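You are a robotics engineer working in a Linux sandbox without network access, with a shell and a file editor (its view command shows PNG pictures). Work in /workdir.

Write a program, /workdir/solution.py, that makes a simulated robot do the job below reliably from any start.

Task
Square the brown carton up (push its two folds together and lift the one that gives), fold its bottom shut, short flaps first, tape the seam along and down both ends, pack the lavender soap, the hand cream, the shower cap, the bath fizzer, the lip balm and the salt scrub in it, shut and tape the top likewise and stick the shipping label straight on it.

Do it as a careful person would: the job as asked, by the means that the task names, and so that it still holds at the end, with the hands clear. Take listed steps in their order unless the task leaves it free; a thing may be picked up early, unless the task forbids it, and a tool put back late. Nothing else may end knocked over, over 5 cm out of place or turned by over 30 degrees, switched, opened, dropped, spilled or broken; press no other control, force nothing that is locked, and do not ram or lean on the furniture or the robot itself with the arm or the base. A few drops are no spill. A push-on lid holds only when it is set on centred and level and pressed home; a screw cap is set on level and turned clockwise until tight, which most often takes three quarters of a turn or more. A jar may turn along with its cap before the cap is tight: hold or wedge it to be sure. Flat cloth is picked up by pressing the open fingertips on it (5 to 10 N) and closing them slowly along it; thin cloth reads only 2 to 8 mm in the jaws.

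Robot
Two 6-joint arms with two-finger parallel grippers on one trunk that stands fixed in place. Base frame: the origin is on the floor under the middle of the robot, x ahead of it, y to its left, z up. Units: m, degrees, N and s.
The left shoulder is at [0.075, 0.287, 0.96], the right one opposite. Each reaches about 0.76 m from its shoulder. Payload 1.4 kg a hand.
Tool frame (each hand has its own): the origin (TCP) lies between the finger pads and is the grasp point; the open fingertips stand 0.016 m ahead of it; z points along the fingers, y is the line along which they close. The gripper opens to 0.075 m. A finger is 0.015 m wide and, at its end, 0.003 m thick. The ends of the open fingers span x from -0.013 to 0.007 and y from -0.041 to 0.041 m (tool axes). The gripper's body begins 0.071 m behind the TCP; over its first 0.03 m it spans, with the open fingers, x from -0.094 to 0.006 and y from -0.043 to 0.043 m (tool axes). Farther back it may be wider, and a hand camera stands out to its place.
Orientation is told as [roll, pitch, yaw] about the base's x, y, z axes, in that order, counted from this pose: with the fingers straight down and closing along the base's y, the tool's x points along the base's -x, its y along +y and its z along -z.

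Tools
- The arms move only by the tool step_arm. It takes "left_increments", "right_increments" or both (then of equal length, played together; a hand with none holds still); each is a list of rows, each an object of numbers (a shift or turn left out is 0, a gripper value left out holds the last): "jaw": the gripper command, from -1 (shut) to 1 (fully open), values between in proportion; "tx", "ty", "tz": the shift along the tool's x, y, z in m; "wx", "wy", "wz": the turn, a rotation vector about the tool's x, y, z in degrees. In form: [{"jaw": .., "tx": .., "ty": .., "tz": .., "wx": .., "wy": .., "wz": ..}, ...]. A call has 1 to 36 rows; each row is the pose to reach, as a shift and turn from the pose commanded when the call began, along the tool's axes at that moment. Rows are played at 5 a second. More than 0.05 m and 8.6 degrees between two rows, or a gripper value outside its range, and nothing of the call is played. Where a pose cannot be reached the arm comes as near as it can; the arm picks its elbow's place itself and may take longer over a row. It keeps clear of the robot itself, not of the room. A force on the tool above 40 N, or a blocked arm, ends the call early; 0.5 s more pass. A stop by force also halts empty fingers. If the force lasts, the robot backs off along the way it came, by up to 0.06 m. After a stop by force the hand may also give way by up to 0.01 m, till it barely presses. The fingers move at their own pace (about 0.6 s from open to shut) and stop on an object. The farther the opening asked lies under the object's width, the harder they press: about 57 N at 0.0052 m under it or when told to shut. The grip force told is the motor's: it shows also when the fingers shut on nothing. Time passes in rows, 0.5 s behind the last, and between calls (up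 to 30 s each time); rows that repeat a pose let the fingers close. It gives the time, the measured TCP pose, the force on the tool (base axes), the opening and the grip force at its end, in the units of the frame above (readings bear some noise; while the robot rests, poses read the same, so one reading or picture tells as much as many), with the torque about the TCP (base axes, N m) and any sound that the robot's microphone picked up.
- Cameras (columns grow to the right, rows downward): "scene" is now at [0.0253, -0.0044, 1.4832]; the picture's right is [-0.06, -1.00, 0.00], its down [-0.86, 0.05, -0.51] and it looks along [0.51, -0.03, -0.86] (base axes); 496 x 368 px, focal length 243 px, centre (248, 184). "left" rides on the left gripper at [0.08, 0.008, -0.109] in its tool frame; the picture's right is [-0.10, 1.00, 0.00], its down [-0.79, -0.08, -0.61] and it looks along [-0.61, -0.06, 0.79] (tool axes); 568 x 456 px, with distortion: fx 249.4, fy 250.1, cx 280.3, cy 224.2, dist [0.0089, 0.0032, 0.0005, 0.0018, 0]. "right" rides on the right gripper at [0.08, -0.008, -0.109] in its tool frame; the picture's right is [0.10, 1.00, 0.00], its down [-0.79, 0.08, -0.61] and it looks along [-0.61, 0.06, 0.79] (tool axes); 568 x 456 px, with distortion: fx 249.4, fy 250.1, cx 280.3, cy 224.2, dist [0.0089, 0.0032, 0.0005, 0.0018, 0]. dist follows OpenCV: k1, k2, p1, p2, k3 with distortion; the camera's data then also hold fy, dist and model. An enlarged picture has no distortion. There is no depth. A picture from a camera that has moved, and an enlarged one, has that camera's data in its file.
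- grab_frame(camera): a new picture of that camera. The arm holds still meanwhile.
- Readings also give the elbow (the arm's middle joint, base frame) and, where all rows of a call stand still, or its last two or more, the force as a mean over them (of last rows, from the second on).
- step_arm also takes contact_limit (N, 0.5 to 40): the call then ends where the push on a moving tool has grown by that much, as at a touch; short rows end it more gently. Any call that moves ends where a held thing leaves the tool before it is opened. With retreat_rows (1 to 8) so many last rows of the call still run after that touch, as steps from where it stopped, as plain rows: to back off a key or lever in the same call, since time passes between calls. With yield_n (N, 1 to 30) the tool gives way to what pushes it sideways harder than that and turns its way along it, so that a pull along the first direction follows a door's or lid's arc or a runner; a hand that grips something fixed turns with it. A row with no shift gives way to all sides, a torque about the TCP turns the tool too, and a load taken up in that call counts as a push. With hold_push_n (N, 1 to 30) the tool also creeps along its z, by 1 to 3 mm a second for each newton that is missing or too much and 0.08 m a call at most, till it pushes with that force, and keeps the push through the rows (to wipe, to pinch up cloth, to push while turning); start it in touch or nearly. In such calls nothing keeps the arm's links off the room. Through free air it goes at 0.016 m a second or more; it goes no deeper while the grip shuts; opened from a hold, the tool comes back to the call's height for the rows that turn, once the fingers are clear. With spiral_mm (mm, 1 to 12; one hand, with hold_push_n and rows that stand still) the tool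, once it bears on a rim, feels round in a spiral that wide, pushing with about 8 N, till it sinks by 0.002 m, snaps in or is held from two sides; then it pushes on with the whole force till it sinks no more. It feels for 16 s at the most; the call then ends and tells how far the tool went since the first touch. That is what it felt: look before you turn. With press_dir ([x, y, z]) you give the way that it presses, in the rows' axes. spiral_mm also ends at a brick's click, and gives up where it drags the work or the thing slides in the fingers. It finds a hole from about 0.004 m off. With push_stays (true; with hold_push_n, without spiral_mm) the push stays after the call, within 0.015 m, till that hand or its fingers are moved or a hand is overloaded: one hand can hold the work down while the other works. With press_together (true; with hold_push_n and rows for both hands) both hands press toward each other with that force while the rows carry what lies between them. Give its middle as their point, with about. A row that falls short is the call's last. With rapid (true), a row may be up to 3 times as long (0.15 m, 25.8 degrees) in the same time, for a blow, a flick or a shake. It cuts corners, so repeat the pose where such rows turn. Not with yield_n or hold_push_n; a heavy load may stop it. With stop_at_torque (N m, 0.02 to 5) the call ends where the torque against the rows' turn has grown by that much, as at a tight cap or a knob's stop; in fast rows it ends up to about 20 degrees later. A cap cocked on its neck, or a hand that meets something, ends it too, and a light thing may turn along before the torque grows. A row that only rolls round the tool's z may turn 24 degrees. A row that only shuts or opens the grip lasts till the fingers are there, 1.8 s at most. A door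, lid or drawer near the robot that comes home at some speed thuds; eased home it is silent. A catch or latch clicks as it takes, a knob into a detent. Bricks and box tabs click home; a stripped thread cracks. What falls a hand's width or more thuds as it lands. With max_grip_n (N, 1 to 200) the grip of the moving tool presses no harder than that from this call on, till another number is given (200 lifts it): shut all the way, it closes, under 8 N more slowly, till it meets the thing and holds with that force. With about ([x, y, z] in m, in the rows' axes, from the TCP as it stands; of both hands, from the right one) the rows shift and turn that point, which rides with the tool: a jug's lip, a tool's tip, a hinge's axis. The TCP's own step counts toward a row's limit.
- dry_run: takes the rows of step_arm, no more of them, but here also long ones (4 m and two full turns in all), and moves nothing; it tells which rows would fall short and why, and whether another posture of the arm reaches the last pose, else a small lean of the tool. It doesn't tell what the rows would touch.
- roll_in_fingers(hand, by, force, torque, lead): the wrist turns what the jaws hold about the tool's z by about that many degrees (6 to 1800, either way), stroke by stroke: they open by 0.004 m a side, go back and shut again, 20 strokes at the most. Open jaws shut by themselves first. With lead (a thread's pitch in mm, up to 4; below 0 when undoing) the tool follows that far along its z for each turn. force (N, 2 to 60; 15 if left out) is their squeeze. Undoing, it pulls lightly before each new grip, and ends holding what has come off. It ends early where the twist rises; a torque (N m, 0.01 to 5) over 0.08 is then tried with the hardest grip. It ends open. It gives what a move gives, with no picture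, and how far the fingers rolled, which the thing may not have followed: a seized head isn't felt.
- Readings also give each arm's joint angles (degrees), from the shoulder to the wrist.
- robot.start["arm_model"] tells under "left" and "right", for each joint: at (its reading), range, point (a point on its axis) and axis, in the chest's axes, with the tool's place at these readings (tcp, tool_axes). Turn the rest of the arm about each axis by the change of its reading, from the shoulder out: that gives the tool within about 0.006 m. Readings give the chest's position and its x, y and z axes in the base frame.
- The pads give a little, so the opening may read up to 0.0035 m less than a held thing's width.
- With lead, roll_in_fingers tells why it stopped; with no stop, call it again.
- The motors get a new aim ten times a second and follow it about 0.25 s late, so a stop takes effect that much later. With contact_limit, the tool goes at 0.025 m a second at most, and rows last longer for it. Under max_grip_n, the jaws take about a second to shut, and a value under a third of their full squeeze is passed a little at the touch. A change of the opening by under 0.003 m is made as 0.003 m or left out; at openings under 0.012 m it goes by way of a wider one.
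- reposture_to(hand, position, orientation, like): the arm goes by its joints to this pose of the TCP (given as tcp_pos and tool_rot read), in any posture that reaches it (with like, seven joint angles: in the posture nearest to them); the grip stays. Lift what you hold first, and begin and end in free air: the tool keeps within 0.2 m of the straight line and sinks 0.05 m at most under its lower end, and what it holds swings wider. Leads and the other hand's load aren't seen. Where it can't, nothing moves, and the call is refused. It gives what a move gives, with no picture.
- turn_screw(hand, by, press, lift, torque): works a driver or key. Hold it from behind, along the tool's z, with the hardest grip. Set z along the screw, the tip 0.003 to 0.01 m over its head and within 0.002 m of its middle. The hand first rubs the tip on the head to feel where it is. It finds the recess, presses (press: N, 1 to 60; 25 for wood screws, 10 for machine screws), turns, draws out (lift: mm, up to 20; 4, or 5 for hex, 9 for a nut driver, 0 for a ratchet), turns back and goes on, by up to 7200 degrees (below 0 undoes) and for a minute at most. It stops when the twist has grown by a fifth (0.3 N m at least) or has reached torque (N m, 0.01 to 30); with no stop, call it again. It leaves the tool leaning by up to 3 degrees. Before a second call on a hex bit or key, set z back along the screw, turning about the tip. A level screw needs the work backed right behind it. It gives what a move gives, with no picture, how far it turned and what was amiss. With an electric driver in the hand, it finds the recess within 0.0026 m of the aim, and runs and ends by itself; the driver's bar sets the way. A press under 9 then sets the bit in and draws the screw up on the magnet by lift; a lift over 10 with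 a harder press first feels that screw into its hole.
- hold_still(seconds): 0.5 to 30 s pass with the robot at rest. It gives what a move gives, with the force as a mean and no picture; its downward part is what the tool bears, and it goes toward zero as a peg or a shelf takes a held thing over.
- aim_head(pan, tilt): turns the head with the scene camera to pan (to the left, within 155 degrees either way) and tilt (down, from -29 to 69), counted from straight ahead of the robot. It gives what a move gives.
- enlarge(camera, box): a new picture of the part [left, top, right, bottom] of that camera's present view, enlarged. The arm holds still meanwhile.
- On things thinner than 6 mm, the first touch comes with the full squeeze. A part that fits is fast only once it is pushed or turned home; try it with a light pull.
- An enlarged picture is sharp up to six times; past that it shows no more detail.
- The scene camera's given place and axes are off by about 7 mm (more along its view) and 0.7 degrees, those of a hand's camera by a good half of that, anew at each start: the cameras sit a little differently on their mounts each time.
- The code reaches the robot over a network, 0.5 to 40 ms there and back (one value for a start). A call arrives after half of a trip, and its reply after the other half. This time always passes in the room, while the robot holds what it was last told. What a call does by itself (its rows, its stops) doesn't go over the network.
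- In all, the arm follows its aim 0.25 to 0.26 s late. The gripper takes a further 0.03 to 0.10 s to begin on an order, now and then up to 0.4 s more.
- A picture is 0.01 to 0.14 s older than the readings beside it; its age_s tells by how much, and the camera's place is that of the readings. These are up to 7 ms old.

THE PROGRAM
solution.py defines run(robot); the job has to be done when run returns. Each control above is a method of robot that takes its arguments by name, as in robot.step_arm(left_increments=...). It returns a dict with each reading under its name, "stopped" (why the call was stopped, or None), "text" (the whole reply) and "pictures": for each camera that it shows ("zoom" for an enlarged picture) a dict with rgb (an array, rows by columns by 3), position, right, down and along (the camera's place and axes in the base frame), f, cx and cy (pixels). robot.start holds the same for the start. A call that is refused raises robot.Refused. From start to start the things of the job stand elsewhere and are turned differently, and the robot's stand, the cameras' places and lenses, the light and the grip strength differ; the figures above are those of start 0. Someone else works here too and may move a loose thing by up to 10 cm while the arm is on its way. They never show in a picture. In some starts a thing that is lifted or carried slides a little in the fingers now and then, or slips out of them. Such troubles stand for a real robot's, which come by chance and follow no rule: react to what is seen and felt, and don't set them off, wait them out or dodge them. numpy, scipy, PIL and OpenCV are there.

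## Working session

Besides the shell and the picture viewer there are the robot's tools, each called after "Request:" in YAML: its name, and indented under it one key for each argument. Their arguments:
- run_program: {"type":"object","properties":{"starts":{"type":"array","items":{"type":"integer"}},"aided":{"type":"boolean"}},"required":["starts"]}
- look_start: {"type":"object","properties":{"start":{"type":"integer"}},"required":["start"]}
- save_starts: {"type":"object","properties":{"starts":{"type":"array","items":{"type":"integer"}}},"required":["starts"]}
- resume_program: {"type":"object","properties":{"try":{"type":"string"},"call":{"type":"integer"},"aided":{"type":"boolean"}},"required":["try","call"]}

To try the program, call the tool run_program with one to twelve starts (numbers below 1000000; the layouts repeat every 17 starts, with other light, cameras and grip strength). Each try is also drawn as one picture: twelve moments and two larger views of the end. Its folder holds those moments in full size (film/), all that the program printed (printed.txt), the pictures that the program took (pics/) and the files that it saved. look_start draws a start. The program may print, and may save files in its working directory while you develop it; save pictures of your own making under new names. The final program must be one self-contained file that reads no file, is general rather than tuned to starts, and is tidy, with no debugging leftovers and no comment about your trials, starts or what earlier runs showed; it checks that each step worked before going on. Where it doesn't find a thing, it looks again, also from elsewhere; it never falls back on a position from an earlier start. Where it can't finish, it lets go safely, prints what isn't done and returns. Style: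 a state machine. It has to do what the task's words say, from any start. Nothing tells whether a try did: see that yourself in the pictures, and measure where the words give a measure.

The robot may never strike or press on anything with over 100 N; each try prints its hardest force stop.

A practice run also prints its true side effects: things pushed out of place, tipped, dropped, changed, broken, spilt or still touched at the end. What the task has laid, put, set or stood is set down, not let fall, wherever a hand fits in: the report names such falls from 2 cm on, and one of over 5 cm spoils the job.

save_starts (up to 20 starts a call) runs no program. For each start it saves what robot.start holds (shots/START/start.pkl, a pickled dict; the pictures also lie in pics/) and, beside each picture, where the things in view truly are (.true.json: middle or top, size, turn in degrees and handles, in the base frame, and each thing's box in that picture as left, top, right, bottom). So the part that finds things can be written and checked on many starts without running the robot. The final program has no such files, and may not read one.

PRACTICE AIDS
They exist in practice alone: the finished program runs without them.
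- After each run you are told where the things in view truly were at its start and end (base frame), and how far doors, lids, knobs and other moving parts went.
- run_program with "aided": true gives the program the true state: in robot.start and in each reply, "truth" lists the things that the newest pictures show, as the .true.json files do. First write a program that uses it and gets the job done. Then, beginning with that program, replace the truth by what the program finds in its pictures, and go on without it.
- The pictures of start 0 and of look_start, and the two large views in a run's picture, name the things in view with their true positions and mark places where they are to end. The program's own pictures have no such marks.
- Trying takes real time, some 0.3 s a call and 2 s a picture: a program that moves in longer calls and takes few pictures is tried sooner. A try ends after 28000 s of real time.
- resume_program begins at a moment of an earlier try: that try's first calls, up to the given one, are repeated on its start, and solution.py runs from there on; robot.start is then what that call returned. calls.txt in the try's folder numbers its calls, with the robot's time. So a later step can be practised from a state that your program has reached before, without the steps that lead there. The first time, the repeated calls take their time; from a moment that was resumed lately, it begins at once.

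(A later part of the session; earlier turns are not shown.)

```bash
cd /workdir; cat src/c_arms.py src/d_carton.py src/g_tape.py
```

```text
# -------------------------------------------------------------------- arms

class Load:
    """What a hand holds, in its tool frame: balls that stand for it, its mass and middle, and the point that does the work."""

    def __init__(self, balls=np.zeros((0, 4)), mass=0.0, middle=TIP, point=TIP):
        self.balls, self.mass, self.middle, self.point = balls, mass, middle, point


EMPTY = Load()


class Arms:
    """The two arms, addressed by where the tools truly are.

    The joints are soft, so each command is the aim plus a bias that is learnt from the readings
    as the arm goes, plus the lead that it takes to push with a wanted force."""

    def __init__(self, robot):
        self.robot, self.last = robot, robot.start
        self.zero = {h: np.zeros(6) for h in HANDS}
        self.bias = {h: np.zeros(6) for h in HANDS}
        self.push = {h: np.zeros(3) for h in HANDS}
        self.drag = {h: np.zeros(3) for h in HANDS}
        self.load = dict.fromkeys(HANDS, EMPTY)
        self.sent = {h: self.read(h) for h in HANDS}
        self.aim = {h: self.tcp(h) for h in HANDS}

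    def call(self, name, **args):
        reply = getattr(self.robot, name)(**args)
        if 'left_tcp_pos' in reply:
            self.last = reply
        return reply

    def read(self, h):
        return pose(self.last[h + '_tcp_pos'], rpy(self.last[h + '_tool_rot']))

    def width(self, h):
        return self.last[h + '_width']

    def strain(self, h):
        """The torques with which the motors press toward their command."""
        return SERVO * (ik(h, self.sent[h])[0] - ik(h, self.read(h))[0])

    def joints(self, h):
        q = ik(h, self.read(h))[0]
        return q + self.zero[h] + FLEX * (weight(h, q) - self.strain(h))

    def tcp(self, h):
        return fk(h, self.joints(h))

    def force(self, h):
        """The force with which the tool pushes on its work."""
        return -np.array(self.last[h + '_force']) - 9.81 * self.load[h].mass * Z

    def body(self, h):
        P, r = balls(h, self.joints(h), np.r_[hand_balls(self.width(h)), self.load[h].balls])
        return P[0], r

    def command(self, h, T):
        q, load = ik(h, T)[0], self.load[h]
        torque = jacobian(h, q, at(T, load.point))[:3].T @ (self.push[h] + self.drag[h]) + 9.81 * load.mass * jacobian(h, q, at(T, load.middle))[2]
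        lead = torque * (1 / SERVO + FLEX)
        return fk(h, q - self.zero[h] - FLEX * weight(h, q) + self.bias[h] + lead)

    def move(self, paths, v=0.2, w=40, rest=0, width=None, **options):
        """Takes each hand through its list of poses, together; tells whether a touch ended it early."""
        paths = {h: P if isinstance(P, list) else [P] for h, P in paths.items()}
        rows = {h: [(self.sent[h], self.aim[h])] for h in paths}
        for k in range(max(map(len, paths.values()))):
            goal = {h: P[min(k, len(P) - 1)] for h, P in paths.items()}
            ends = {h: (rows[h][-1], (self.command(h, T), T)) for h, T in goal.items()}
            n = max(1, int(np.ceil(max(max(gap(a[0], b[0]) * 5 / (v, w)) for a, b in ends.values()) - 0.01)))
            for h, (a, b) in ends.items():
                rows[h] += [(blend(a[0], b[0], i / n), blend(a[1], b[1], i / n)) for i in range(1, n + 1)]
        rows = {h: R[1:] + R[-1:] * rest for h, R in rows.items()}
        return any(self.send({h: R[k:k + 36] for h, R in rows.items()}, width or {}, options)
                   for k in range(0, max(map(len, rows.values())), 36))

    def send(self, rows, width, options):
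        args, before = {}, {h: (self.sent[h], self.aim[h]) for h in rows}
        for h, R in rows.items():
            steps = [inv(self.sent[h]) @ T for T, _ in R]
            values = [map(float, (*D[:3, 3], *np.degrees(rotvec(D[:3, :3])))) for D in steps]
            jaw = {'jaw': float(np.clip(width[h] / 0.0375 - 1, -1, 1))} if h in width else {}
            args[h + '_increments'] = [dict(zip(('tx', 'ty', 'tz', 'wx', 'wy', 'wz'), row), **jaw) for row in values]
        reply = self.call('step_arm', **args, **options)
        stopped = reply['stopped'] or ''
        for h, R in rows.items():
            self.sent[h], self.aim[h] = R[-1]
            if "row's line" in stopped:
                line = [(blend(a[0], b[0], s), blend(a[1], b[1], s)) for a, b in zip([before[h]] + R, R) for s in np.linspace(0, 1, 11)]
                self.sent[h], self.aim[h] = min(line, key=lambda p: np.hypot(*(gap(p[0], self.read(h)) * (1, 0.002))))
            elif stopped or (h + ' hand out of reach' in reply['text'] and any(gap(self.sent[h], self.read(h)) > (0.005, 2))):
                self.sent[h] = self.read(h)
                self.relax(h)
        if stopped and "row's line" not in stopped:
            raise Trouble(stopped)
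        if 'would meet' in reply['text']:
            raise Trouble('an arm is in the way of the other')
        return bool(stopped)

    def error(self, h):
        return at(self.aim[h], self.load[h].point) - at(self.tcp(h), self.load[h].point)

    def learn(self, h, most, gain=0.7):
        """Adds to the bias what the tool is off its aim, or off its force along a wanted push; most (N) bounds it."""
        T, wanted = self.tcp(h), np.linalg.norm(self.push[h])
        J = jacobian(h, self.joints(h), at(T, self.load[h].point))
        error = np.r_[self.error(h), rotvec(self.aim[h][:3, :3] @ T[:3, :3].T)]
        n = self.push[h] / max(wanted, 1e-9)
        error[:3] -= n * (n @ error[:3])
        step = np.degrees(np.linalg.lstsq(J, error, rcond=0.01)[0]) + J[:3].T @ n * (wanted - n @ self.force(h)) / SERVO
        bound = (V(2, 2, 2, 0.3, 0.3, 0.2) + most * V(0.45, 0.45, 0.4, 0.24, 0.17, 0.08)) / SERVO + (wanted > 0) * V(2, 2, 2, 0, 0, 0)
        self.bias[h] = np.clip(self.bias[h] + gain * step, -bound, bound)

    def follow(self, paths, hold=(), most=12, v=0.08, w=30, **options):
        """Like move, but pose by pose, learning the bias on the way; the hands in hold keep their place."""
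        paths = {h: P if isinstance(P, list) else [P] for h, P in paths.items()}
        for k in range(max(map(len, paths.values()))):
            goal = {h: self.aim[h] for h in hold} | {h: P[min(k, len(P) - 1)] for h, P in paths.items()}
            self.move(goal, v, w, **options)
            for h in goal:
                self.learn(h, most)

    def settle(self, *hands, near=0.0012, most=6):
        for _ in range(4):
            if all(np.linalg.norm(self.error(h)) < near for h in hands):
                return
            for h in hands:
                self.learn(h, most)
            self.move({h: self.aim[h] for h in hands})

    def forget(self, h):
        self.bias[h], self.push[h], self.drag[h] = np.zeros(6), np.zeros(3), np.zeros(3)

    def relax(self, *hands):
        """Stops pushing: the tools are to stay where they are."""
        for h in hands:
            self.aim[h] = self.tcp(h)
            self.forget(h)

    def grip(self, h, width, rows=4, **options):
        self.move({h: self.aim[h]}, rest=rows - 1, width={h: width}, **options)

    def touch(self, h, way, force=3):
        return self.move({h: shifted(self.aim[h], way)}, v=0.02, contact_limit=force)

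    def travel(self, h, goal, blocks=(), width=None):
        """Takes a hand through free air to a pose, round the boxes and the other arm."""
        q, room = ik(h, goal)
        if room < 0:
            raise Trouble(f'a pose is out of reach of the {h} arm')
        hand = np.r_[hand_balls(max(self.width(h), width or 0)), self.load[h].balls]
        way, path = route(h, ik(h, self.aim[h])[0], q, hand, FIXED + list(blocks), self.body(OTHER[h])), []
        for a, b in zip(way, way[1:]):
            fine = [fk(h, a + (b - a) * s) for s in np.linspace(0, 1, 11)]
            n = max(1, int(np.ceil(10 * max(max(gap(A, B) * 5 / (0.2, 38)) for A, B in zip(fine, fine[1:])))))
            path += [fk(h, a + (b - a) * k / n) for k in range(1, n + 1)]
        self.forget(h)
        self.move({h: path}, v=0.24, w=42, width=None if width is None else {h: width})


PARK = {h: pose([0.1, 0.62 * s, 1.0], rpy([0, 0, 60 * s])) for h, s in SIDE.items()}


ASIDE = {h: pose([0.3, 0.33 * s, 1.0], DOWN) for h, s in SIDE.items()}
# ------------------------------------------------------- the carton's shape

HALF = V(0.11, 0.075)      # half the inner length and width
FLAP, CARD = 0.075, 0.0035
WALL = 0.101               # height of the long walls; the short ones end CREASE lower at the shut end
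CREASE = 0.005
FAR, LEFT, NEAR, RIGHT = range(4)


def flap_frame(S, rim, which, deg):
    """A flap of the standing carton S: origin in the middle of its crease, z up the flap, x out of its outer face."""
    return S @ flat(0, 0, 90 * which, 0) @ pose([HALF[which % 2], 0, rim - CREASE * (1 - which % 2)], spin(1, -deg))


def carton_blocks(S, rim, angles, solid=False):
    out = [block(S, (-0.115, -0.08, 0), (0.115, 0.08, rim))] if solid else []
    for k, deg in enumerate(angles):
        w = HALF[1 - k % 2]
        if deg is not None:
            out.append(block(flap_frame(S, rim, k, deg), (0, -w, 0), (0.004, w, FLAP)))
        if not solid:
            out.append(block(flap_frame(S, rim, k, 0), (0, -w, -rim), (0.004, w, 0)))
    return out


ROLLER = 0.012             # radius; the gun's frame lies in its middle, x from the handle to the nose, y toward the roll
ROLL = V(-0.105, 0.058, 0)
GUN_HALF, GUN_MASS = 0.029, 0.42


def gun_blocks(G):
    return [block(G, (-0.29, 0.025, -0.018), (-0.15, 0.047, 0.018)), block(G, (-0.16, 0.003, -GUN_HALF), (-0.05, 0.113, GUN_HALF)),
            block(G, (-0.06, -0.013, -GUN_HALF), (0.013, 0.04, GUN_HALF))]


GUN_BALLS = np.array([(0, 0, z, 0.016) for z in (-0.015, 0.015)] + [(-0.04, 0.025, 0, 0.03), (*ROLL, 0.06)] + [(x, 0.036, 0, 0.02) for x in (-0.21, -0.245, -0.275)])


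def gun_grasp(roll=180, pitch=0):
    """The left tool on the gun's handle, in the gun's frame; for taping its camera is toward the nose."""
    return pose([-0.18 if roll else -0.235, 0.036, -0.005], spin(1, -pitch) @ spin(2, roll) @ DOWN)


def gun_load(grasp):
    T = inv(grasp)
    return Load(np.c_[at(T, GUN_BALLS[:, :3]), GUN_BALLS[:, 3]], GUN_MASS, at(T, [-0.11, 0.045, 0]), T[:3, 3])


def take_gun(g, G, grasp, blocks):
    T = G @ grasp
    g.travel('left', shifted(T, 0.07 * Z), blocks + gun_blocks(G), width=0.05)
    g.follow({'left': [shifted(T, 0.035 * Z), T]}, v=0.06)
    g.settle('left')
    g.grip('left', 0, rows=5)
    g.show('gun', ['left'])  # dev
    g.load['left'] = gun_load(grasp)
    g.move({'left': shifted(T, 0.04 * Z)}, v=0.06)


def lay_gun(g, G, grasp):
    T = G @ grasp
    g.follow({'left': [shifted(T, 0.02 * Z), shifted(T, 0.008 * Z)]}, v=0.05)
    g.load['left'], g.bias['left'] = EMPTY, np.zeros(6)
    g.move({'left': T}, v=0.03, rest=1)
    g.grip('left', 0.05)
    g.move({'left': shifted(T, 0.07 * Z)}, v=0.08)


def gun_pose(S, x, z, tilt):
    """The gun over the seam with its roller at x, z; with no tilt it points straight down."""
    return S @ pose([x, 0, z], spin(1, tilt) @ np.column_stack([-Z, -X, Y]))


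class Roller:
    """Leads the gun's roller over the faces of the carton S; places are (x, z, tilt) in the carton's frame."""

    def __init__(self, g, S, grasp):
        self.g, self.S, self.grasp, self.free = g, S, grasp, np.zeros(6)

    def pose(self, x, z, tilt):
        return gun_pose(self.S, x, z, tilt) @ self.grasp

    def hover(self, *places):
        self.g.forget('left')
        self.g.bias['left'] = self.free
        self.g.move({'left': [self.pose(*p) for p in places]}, v=0.05, w=25)
        self.g.show(('hover', places[-1]), F=S_[0])  # dev

    def roll(self, places, normal, force, pull=1.0):
        g, R = self.g, self.S[:3, :3]
        g.push['left'], g.drag['left'] = -force * R @ V(normal[0], 0, normal[1]), pull * R @ V(normal[1], 0, -normal[0])
        for p in places:
            g.follow({'left': self.pose(*p)}, v=0.08, w=25, most=5)
            g.show(np.round(p, 3), F=S_[0])  # dev

    def land(self, place, normal, force):
        """Presses on a face and takes the place where it is felt for the true one."""
        self.roll([place] * 2, normal, force, 0)
        n = self.S[:3, :3] @ V(normal[0], 0, normal[1])
        off = n @ self.g.error('left')
        if abs(off) > 0.025 or -n @ self.g.force('left') < 0:
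            raise Trouble('the roller does not meet the carton')
        self.S, self.g.bias['left'] = shifted(self.S, -off * n), self.free


def tape(g, S, rim, grasp):
    """Lays tape up the near end, along the seam and down the far end, and cuts it."""
    end, top, low = HALF[0] + CARD + ROLLER, rim + CARD + ROLLER, rim - 0.06
    gun = Roller(g, S, grasp)
    g.move({'left': gun.pose(-end - 0.018, low, 0)}, v=0.08)
    g.settle('left')
    gun.free = g.bias['left']
    gun.land((-end, low, 0), (-1, 0), 4)
    gun.roll([(-end, z, 0) for z in (rim - 0.04, rim - 0.02)], (-1, 0), 4)
    gun.roll([(-end, rim - 0.006, 0)], (-1, 0), 2.5)
    gun.hover((-end + 0.003, top, 0), (-0.108, top + 0.002, 0))
    gun.land((-0.105, top, 0), (0, 1), 4)
    gun.roll([(x, top, 0) for x in (-0.088, -0.07)], (0, 1), 6)
    gun.roll([(-0.07, top, 0)], (0, 1), 6, 0)
    step_aside(g, S, rim)
    gun.roll([(x, top, a) for x, a in ((-0.04, 8), (-0.01, 19), (0.02, 30), (0.05, 42), (0.075, 52), (0.098, 62))], (0, 1), 6)
    gun.roll([(0.106, top, 62)], (0, 1), 2.5)
    gun.hover((end, top - 0.003, 62), (end + 0.002, rim - 0.01, 62))
    gun.land((end, rim - 0.012, 62), (1, 0), 3)
    low -= 0.012
    gun.roll([(end, z, 62) for z in (rim - 0.035, rim - 0.055, low, low)], (1, 0), 4)
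    gun.roll([(end + 0.002, low, 50), (end + 0.005, low - 0.002, 40), (end + 0.008, low - 0.004, 33)], (1, 0), 4)
    gun.hover((end + 0.035, low, 35), (end + 0.04, rim + 0.05, 35))


def step_aside(g, S, rim):
    """The right hand leaves the seam to the roller and holds the carton down beside it."""
    lane = [block(S, (-0.3, -GUN_HALF, rim + 0.02), (0.4, 0.1, 0.6)), block(S, (-0.115, -0.08, 0), (0.115, 0.08, rim))]
    now = g.aim['right'][:3, :3]
    options = [[tip(at(S, [0.01, -0.058, rim + 0.008]), R)] for R in POSTURES]
    T = options[choose('right', options, [lane], cost=(3 - (POSTURES * now).sum((1, 2))) / 2)][0]
    g.relax('right')
    g.move({'right': shifted(g.aim['right'], 0.025 * Z)}, v=0.06)
    g.move({'right': shifted(T, 0.025 * Z)}, v=0.1, width={'right': 0})
    g.follow({'right': shifted(T, 0.006 * Z)}, v=0.05)
    g.push['right'] = -15 * Z
    g.follow({'right': [T, T]}, v=0.04)
```

```bash
cd /workdir; cat src/f_flaps.py src/dev_rig.py src/x1.py src/x2.py; cat last.sh
```

```text
def crease_short(g, h, S, rim, which, other, skew):
    """A hand's fingertips bend a short flap well past square, so that it stays more than half shut.

    They start apart, which turns a skewed end wall square before the flap's corners can catch on the long flaps."""
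    steps = (-22 - skew, -12, -3, 5, 13, 22, 32, 45, 60, 75, 90, 105, 119, 131)
    frames = [flap_frame(S, rim, which, a) for a in steps]
    points = [at(F, [0.005, np.interp(a, [60, 100], [-0.036, 0]), 0.054]) for a, F in zip(steps, frames)]

    def angles(a):
        return (a, 0, other, 0) if which == FAR else (other, 0, a, 0)

    def off_face(k, R):
        y = R[:, :, 1] @ frames[max(k, 2)][:3, :3]
        return (steps[k] < 50) * ((y[:, 0] / 0.2) ** 2 + (np.maximum(np.abs(y[:, 2]) - 0.35, 0) / 0.1) ** 2)

    scenes = [carton_blocks(S, rim, angles(max(a, -10) + (20 if a < 50 else 5))) for a in steps]
    path = trace(h, points, scenes, [g.body(OTHER[h])], width=0.03, cost_of=off_face)
    for k in range(8):
        y, n = path[k][:3, 1], frames[max(k, 2)][:3, 0]
        path[k] = about(path[k], points[k], np.cross(n, y), np.degrees(np.arcsin(y @ n)))
    check(h, path[:8], width=0.04, other=g.body(OTHER[h]))  # dev
    g.travel(h, path[0], carton_blocks(S, rim, angles(0), solid=True), width=0.04)
    for a, b in ((1, 3), (3, 5), (5, 8), (8, 11), (11, 14)):
        if a == 8:
            g.grip(h, 0)
        g.follow({h: path[a:b]}, hold=[OTHER[h]])
        g.show(steps[b - 1], F=S); g.snap(at(S, Z * rim))  # dev
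    g.relax(h)
    g.relax(OTHER[h])
    g.move({h: [shifted(T, points[-1] * (1, 1, 0) - p * (1, 1, 0)) for T, p in zip(path[11:5:-1], points[11:5:-1])]}, v=0.1)


def bar(S, rim, up=0.0, lean=8, y=0.022):
    """The left tool with the slanting edge of its shut fingers lying along the seam."""
    R = S[:3, :3] @ spin(0, -lean) @ axes([cos(50), 0, -sin(50)], x=Z)
    return tip(at(S, [0.058, y, rim + up]), R)


def release(g, h):
    """Lets go of a pinched flap and draws the fingers off it."""
    g.relax(h)
    g.grip(h, 0.035)
    T = g.aim[h]
    ends = [shifted(about(T, tip_of(T), T[:3, 1], deg), Z * 0.04) for deg in range(-30, 31, 5)]
    best = choose(h, [[blend(T, E, 0.5), E] for E in ends], [[]], 0.035, g.body(OTHER[h]), np.abs(np.linspace(-0.3, 0.3, 13)))
    g.move({h: ends[best]}, v=0.08)


NOTCH = V(-0.03, 0, -0.016)   # on the slanting edge of the shut fingers
SWING = {8: 18, 16: 18, 24: 15, 33: 11, 42: 8, 52: 6, 64: 5, 75: 5, 86: 5}   # a long flap's angles, and the force at each


def edge_path(S, rim, which, x, start, azimuth, lean):
    """Tool poses that come down on a long flap's edge with the fingers' slanting edge and swing it shut."""
    R, path = spin(2, azimuth) @ spin(0, lean) @ axes([-cos(48), 0, -sin(48)], x=Z), []
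    for a in (start, *SWING):
        edge = at(flap_frame(S, rim, which, a), [CARD / 2, x if which == RIGHT else -x, FLAP + 0.001])
        path.append(pose(edge, flap_frame(S, rim, which, max(-10, a - 80))[:3, :3] @ R) @ pose(-NOTCH))
    return [shifted(path[0], 0.035 * Z), shifted(path[0], 0.008 * Z)] + path


def plan_edge(h, S, rim, which, start, places, other, angles):
    keys = [(x, az, lean) for x in places for az in range(-60, 61, 5) for lean in range(-30, 31, 10)]
    options = [edge_path(S, rim, which, x, start, az, lean) for x, az, lean in keys]
    cost = V(*[(az / 150) ** 2 + (lean / 80) ** 2 for _, az, lean in keys])
    return options[choose(h, [P[:9] for P in options], [carton_blocks(S, rim, angles)], other=other, cost=cost)]


def crease_long(g, h, path, midway=lambda: None):
    """Bends a long flap flat and lets it come back. The force is steep, so that the light carton neither slides nor tips."""
    g.follow({h: path[1]}, v=0.06)
    g.settle(h)
    for T, (deg, force) in zip(path[2:], [(0, 12), *SWING.items()]):
        g.push[h] = -force * Z
        g.move({h: T}, v=0.05)
        if deg == 52:
            midway()
        if deg in (24, 52, 86): g.show(deg, F=S_[0]); g.snap(tip_of(T))  # dev
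    g.push[h] = np.zeros(3)
    g.move({h: path[-2:5:-1] + [shifted(path[6], Z * up) for up in (0.01, 0.04)]}, v=0.06)


def face_arc(S, rim, which, x, start, reach=0.054):
    """The way of a fingertip that presses a creased long flap flat."""
    along = x if which == RIGHT else -x
    return np.array([at(flap_frame(S, rim, which, a), [0.006, along, reach]) for a in np.linspace(start - 16, 90, 7)])


def shut_long(g, S, rim, start, keep_clear):
    """Presses both long flaps flat and leaves the right hand on them, with a finger on each."""
    turns = [S[:3, :3] @ spin(2, across) @ spin(1, lean) @ DOWN for across in range(30, 56, 5) for lean in range(-50, -19, 5)]
    options, arc = [], face_arc(S, rim, RIGHT, 0.055, start) + 0.004 * Z
    for R in turns:
        y = R[:, 1] * np.sign(R[:, 1] @ S[:3, 1])
        width = min(0.075, 0.042 / (y @ S[:3, 1]))
        options.append([tip(p + y * (width + 0.003) / 2, R) for p in arc])
    best = choose('right', options, [[block(S, (-0.115, -0.08, 0), (0.115, 0.08, rim))]], 0.06, keep_clear)
    right, width = options[best], min(0.075, 0.042 / abs(turns[best][:, 1] @ S[:3, 1]))
    log(S[:3, :3].T @ turns[best], width)  # dev
    scenes = [carton_blocks(S, rim, (None, a + 8, None, start)) for a in np.linspace(start, 90, 7)]
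    left = trace('left', face_arc(S, rim, LEFT, -0.05, start), scenes, [arm_at('right', right[-1], width)])
    blocks = carton_blocks(S, rim, (None, start, None, start), True)
    g.travel('left', left[0], blocks, width=0)
    g.settle('left')
    g.move({'left': left[1:]}, v=0.05)
    g.push['left'] = -9 * Z
    g.follow({'left': [left[-1]] * 2})
    g.show('L2', F=S); g.snap(at(S, Z * rim))  # dev
    g.travel('right', right[0], carton_blocks(S, rim, (None, 90, None, start), True), width=width)
    g.settle('right')
    g.move({'right': right[1:]}, v=0.05)
    g.push['right'] = -15 * Z
    g.follow({'right': [right[-1]] * 2})
    g.show('both', F=S); g.snap(at(S, Z * rim))  # dev
    g.relax('left')
    g.move({'left': shifted(g.aim['left'], 0.05 * Z)}, v=0.06)
    g.follow({'right': [right[-1]] * 2})


def pinch(g, h, S, rim, which, places, blocks):
    """Takes hold of a standing long flap, to keep the carton in place."""
    F = flap_frame(S, rim, which, 0)
    spots = [at(F, [CARD / 2, x if which == RIGHT else -x, FLAP - 0.025]) for x in places]
    turns = [F[:3, :3] @ spin(0, slope) @ spin(2, flip) @ DOWN for slope in range(-50, 51, 10) for flip in (90, -90)]
    options = [[tip(spot + Z * up, R) for up in (0.04, 0)] for R in turns for spot in spots]
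    above, hold = options[choose(h, options, [blocks], 0.04, g.body(OTHER[h]))]
    g.travel(h, above, blocks, width=0.04)
    g.follow({h: [above, hold]}, v=0.05)
    g.grip(h, 0)
    if not 0.0015 < g.width(h) < 0.007:
        raise Trouble('the flap is not between the fingers')
    g.relax(h)
    g.push[h] = -3 * Z




def drag_standing(g, S, goal):
    """The right hand, which holds a long flap, slides the carton along the table."""
    held = inv(S) @ g.aim['right']
    g.push['right'] = np.zeros(3)
    g.follow({'right': [blend(S, goal, s) @ held for s in (0.25, 0.5, 0.75, 1, 1)]}, v=0.05, w=20, most=5)
    g.relax('right')
    g.push['right'] = -3 * Z


def crease_longs(g, S, rim, look, blocks):
    """The left fingers hold both short flaps down till the right long flap is over them; then the left one is bent, too."""
    carton = blocks + carton_blocks(S, rim, (65, 0, 65, -10), True)
    path = plan_edge('right', S, rim, RIGHT, -10, (0.05, 0.065, 0.08), arm_at('left', bar(S, rim)), [None] * 4)
    g.travel('right', path[0], carton, width=0)
    g.travel('left', bar(S, rim, 0.05, 10, 0.015), carton, width=0)
    g.follow({'left': [bar(S, rim, 0.03, 8, 0.018), bar(S, rim, 0.01), bar(S, rim, -0.008)]}, v=0.05)
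    g.show('bar', F=S); g.snap(at(S, Z * rim))  # dev
    out = [bar(S, rim, 0.01, 10), bar(S, rim, 0.04, 15, 0.025), bar(S, rim, 0.08, 25, 0.04), bar(S, rim, 0.12, 35, 0.06)]
    crease_long(g, 'right', path, lambda: g.move({'left': out}, v=0.08))
    g.travel('right', ASIDE['right'], blocks + carton_blocks(S, rim, (90, 0, 90, 30), True))
    S = look()
    path = plan_edge('left', S, rim, LEFT, 0, (-0.04, 0, 0.04), g.body('right'), [None, None, None, 30])
    g.travel('left', path[0], blocks + carton_blocks(S, rim, (90, 0, 90, 30), True), width=0)
    crease_long(g, 'left', path)
import pickle, os, time
np.set_printoptions(precision=4, suppress=True, linewidth=170)
def log(*a):
    with open('log.txt', 'a') as f: print(*a, file=f)
def each(run, name):
    with open(f'/workdir/runs/{run}/{name}.pkl', 'rb') as f:
        while True:
            try: yield pickle.load(f)
            except EOFError: return
def cam_pose(pic): return pose(pic['position'], np.column_stack([pic['right'], pic['down'], pic['along']]))
def proj(pic, p):
    d = at(inv(cam_pose(pic)), p)
    return np.stack([pic['cx'] + pic['f'] * d[..., 0] / d[..., 2], pic['cy'] + pic.get('fy', pic['f']) * d[..., 1] / d[..., 2]], -1)
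ZERO11 = {'left': V(-0.14, 0.47, -0.63, 2.5, -0.18, -1.65), 'right': V(-0.12, 0.0, 0.12, 1.37, -0.19, -0.53)}
def mm(p): return (np.asarray(p) * 1000).round().astype(int)
class Dev(Arms):
    KEEP = ('zero', 'bias', 'push', 'drag', 'sent', 'aim', 'n', 'truth')
    def __init__(self, robot):
        self.n = 0; self.truth = {}; super().__init__(robot)
    def call(self, name, **kw):
        with open('states.pkl', 'ab') as f: pickle.dump({k: getattr(self, k) for k in self.KEEP}, f)
        r = super().call(name, **kw); self.n += 1
        if 'truth' in r and r['pictures']:
            self.fresh = r['truth']
            for t in r['truth']: self.truth[t['name']] = t
            with open('truth.pkl', 'ab') as f: pickle.dump((self.n, name, r['truth']), f)
        if name == 'step_arm':
            extra = [l for l in r['text'].split('\n') if not l.startswith(('t:', 'stops so far', 'left_', 'right_', 'chest', 'head', 'left joints', 'right joints'))]
            if extra: log('   call', self.n, '|', ' / '.join(extra).replace("the force on the tool changed by as much as was asked; the commanded pose now lies on the row's line, as far along as the tool got", 'CONTACT')[:300])
        return r
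    def mark(self, name, **kw):
        log('MARK', name, self.n); pickle.dump(({k: getattr(self, k) for k in self.KEEP}, kw), open(f'mark_{name}.pkl', 'wb'))
    def restore(self, run, name):
        d, kw = pickle.load(open(f'/workdir/runs/{run}/mark_{name}.pkl', 'rb')); d.pop('load', 0); self.__dict__.update(d); return kw
    def back(self, run, n): self.__dict__.update(next(d for d in each(run, 'states') if d['n'] == n))
    def old(self, run, n):
        for k, cmd, r in each(run, 'rec'):
            if k <= n: self.sent = dict(cmd)
        for k, name, things in each(run, 'truth'):
            if k <= n: self.truth.update({t['name']: t for t in things})
        self.n = n; self.zero = ZERO11; self.aim = {h: self.tcp(h) for h in HANDS}
    def show(self, tag='', hands=HANDS, F=None):
        out = []
        for h in hands:
            T = self.tcp(h); R = np.eye(3) if F is None else F[:3, :3].T; p = at(T, self.load[h].point); p = p if F is None else at(inv(F), p)
            out.append(f"{h[0]} {mm(p)} e{mm(-R @ self.error(h))} {gap(T, self.aim[h])[1]:.0f}d F{(R @ self.force(h)).round().astype(int)} w{self.width(h) * 1000:.0f}")
        log(f'[{self.n}] {tag}', ' | '.join(out))
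    def snap(self, p, times=2.5, tag=''):
        if not hasattr(self, 'pic'): self.pic = self.call('grab_frame', camera='scene')['pictures']['scene']
        u, v = proj(self.pic, p); H, W = self.pic['rgb'].shape[:2]; a, b = W / times / 2, H / times / 2
        u = np.clip(u, a, W - a); v = np.clip(v, b, H - b)
        self.call('enlarge', camera='scene', box=[int(u - a), int(v - b), int(u + a), int(v + b)]); self.tell(tag)
    def peek(self, h, tag=''):
        pic = self.call('grab_frame', camera=h)['pictures'][h]; self.tell(tag); return pic
    def tell(self, tag=''):
        out = []
        for t in self.fresh:
            if t['name'].startswith('brown carton') and 'now' in t: out.append(f"{''.join(w[0] for w in t['name'][13:].replace(' flap','').replace('bottom','Bottom').replace('top','Top').split())}={t['now']:.0f}")
            elif t['name'] == 'brown carton': out.append(f"{mm(t['centre'])}y{t['yaw']:.0f}t{t.get('tilt','')}")
            elif 'tape' in t['name']: out.append(f"{t['name']} {mm(t['centre'])} y{t['yaw']:.0f} t{t['tilt']} z{mm(t['foot_top_z'])}")
        log('     ', tag, ' '.join(sorted(out)))
def check(h, Ts, blocks=(), width=0.0, other=None, tag=''):
    Q, room = ik(h, np.array(Ts))
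    log('   check', tag, h, 'room', room.round(), 'clear', mm(clearance(*balls(h, Q, hand_balls(width, False)), FIXED[:3] + list(blocks))), 'apart', mm(clearance(*balls(h, Q, hand_balls(width)), [], other)) if other is not None else '')
def true_stand(g, th=90):
    c = g.truth['brown carton']; R = turn(Z, c['yaw'] + 180)
    return pose(V(*c['centre'][:2], TABLE) + R @ V(-0.075 * cos(th), -0.075 * sin(th) - 0.00175, 0), R)
def true_gun(g):
    t = g.truth.get('red tape gun', {'centre': [0.441, 0.409], 'yaw': 1}); return flat(*t['centre'][:2], t['yaw'], TABLE + GUN_HALF) @ pose([0.136, -0.053, 0])
def run(robot):
    g = Dev(robot)
    try: trial(g)
    except Trouble as e:
        log('TROUBLE', e); g.show()
S_ = [np.eye(4)]
def true_upright(g):
    t = g.truth['brown carton inside']; return flat(*t['top'][:2], wrap(t['yaw'] - 30, 180) + 30)
FEEDER11 = [block(flat(.615, .217, -9), (-.085, -.06, 0), (.08, .06, .08)), block(flat(.391, -.342, -4), (-.11, -.135, 0), (.11, .135, .04))]
G11 = flat(0.42, 0.46, -55, TABLE + GUN_HALF) @ pose(-ROLL)
PARTS = {'': (0, .0768, 0), 'back wall': (0, -.0768, 0), 'left wall': (.1118, 0, 0), 'right wall': (-.1118, 0, 0), 'front bottom flap': (0, .0375, .0523), 'back bottom flap': (0, -.0375, .0523),
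         'left bottom flap': (.0725, 0, .0455), 'right bottom flap': (-.0725, 0, .0455), 'inside': (0, 0, .0445)}
def true_body(g):
    A, B = [], []
    for t in g.fresh:
        n = t['name'][13:]
        if t['name'].startswith('brown carton') and n in PARTS: A.append(PARTS[n]); B.append(t.get('centre', t.get('top')))
    A, B = np.array(A), np.array(B); R = Rotation.align_vectors(B - B.mean(0), A - A.mean(0))[0].as_matrix()
    return pose(B.mean(0) - R @ A.mean(0), R)
def in_hand(g, B):
    g.snap(B[:3, 3], 2); T = true_body(g); D = inv(B) @ T
    log('      carton off', mm(D[:3, 3]), np.degrees(rotvec(D[:3, :3])).round(), 'tips', *[mm(at(inv(T), tip_of(g.tcp(h), s * g.width(h) / 2))) for h in HANDS for s in (-1, 1)])
def true_good(g, good):
    t = g.truth[good.name]; return flat(*t['centre'][:2], t['yaw'], t['centre'][2])
def goods_in(g, S):
    log('      in:', *[f"{t['name'].split()[-1]} {mm(at(inv(S), t['centre']))} y{wrap(t['yaw'] - heading(S[:3, 0]), 180):.0f} t{t['tilt']}" for t in g.fresh if t['name'] in [k.name for k in GOODS] and t['centre'][1] > -.12])
def trial(g):
    d=g.restore('048_start11','ready'); S=S_[0]=d['S']; rim=0.176; g.load['left']=gun_load(gun_grasp()); grasp=gun_grasp()
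    end = HALF[0] + CARD + ROLLER; N=at(S,[-.115,0,.1]); box=carton_blocks(S,rim,[None]*4,True)
    g.show=lambda tag='',hands=HANDS,F=None,s=g.show: s('',['left'],F)
    for y,z0,f,tilt in ((0,.105,4,0),(.05,.105,7,0),(.01,.025,4,15)):
        gun = Roller(g, shifted(S,S[:3,1]*y), grasp); g.forget('left')
        g.travel('left', gun.pose(-end - 0.025, z0, tilt),box); g.settle('left'); gun.free = g.bias['left']
        gun.land((-end, z0, tilt), (-1, 0), f)
        gun.roll([(-end, z0+k, tilt) for k in (.015,.03,.045)], (-1, 0), f)
        for o in (.02,.035): gun.hover((-end-o, z0+.045, tilt))
        g.travel('left', shifted(G11@grasp,Z*.15),box+FEEDER11); g.snap(N,5)
def trial(g):
    g.restore('038_start11','two'); rim=0.176; release(g,'right'); g.snap(V(.4,0,.92)); S=true_stand(g,90); C=at(S,Z*rim)
    low=bar(S,rim,-0.012); out=[bar(S,rim,0.02,10),shifted(bar(S,rim,0.07,20),S[:3,1]*0.015),shifted(bar(S,rim,0.12,35),S[:3,1]*0.04)]
    O=[arm_at('left',low)]*7+[arm_at('left',out[-1])]*4
    P=long_path(g,'right',S,rim,RIGHT,0.03,O,0)
    blocks=carton_blocks(S,rim,(65,0,65,0),True)
    g.travel('right',P[0],blocks,width=0)
    check('left',[low]+out,carton_blocks(S,rim,(None,0,None,35)),other=g.body('right'))
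    g.travel('left',bar(S,rim,0.05,10),blocks,width=0)
    g.follow({'left':[bar(S,rim,0.03,8),bar(S,rim,0.01),low,low]}); g.show('bar',F=S); g.snap(C); g.peek('right')
    for a,b in ((1,4),(4,7)):
        g.follow({'right':P[a:b]},hold=['left']); g.show(b,F=S); g.snap(C)
    g.relax('left'); g.move({'left':out},v=0.08); g.show('out',F=S); g.snap(C)
    g.follow({'right':P[7:]}); g.show('L1',F=S); g.snap(C)
    g.push['right']=-Z*15; g.follow({'right':[P[-1]]*2}); g.show('L1',F=S); g.snap(C); g.mark('L1',S=S)
#!/bin/bash
# usage: last.sh cols scale [skip] ; prints log + montage of program's pictures
cd /workdir; R=$(ls -d runs/* | sort -V | tail -1); echo $R; date; cat $R/log.txt
python3 mont.py pics/m.png ${1:-4} ${2:-1} $(ls $R/pics/*.png | grep -v '/000_' | tail -n +${3:-1} | head -${4:-100})
```

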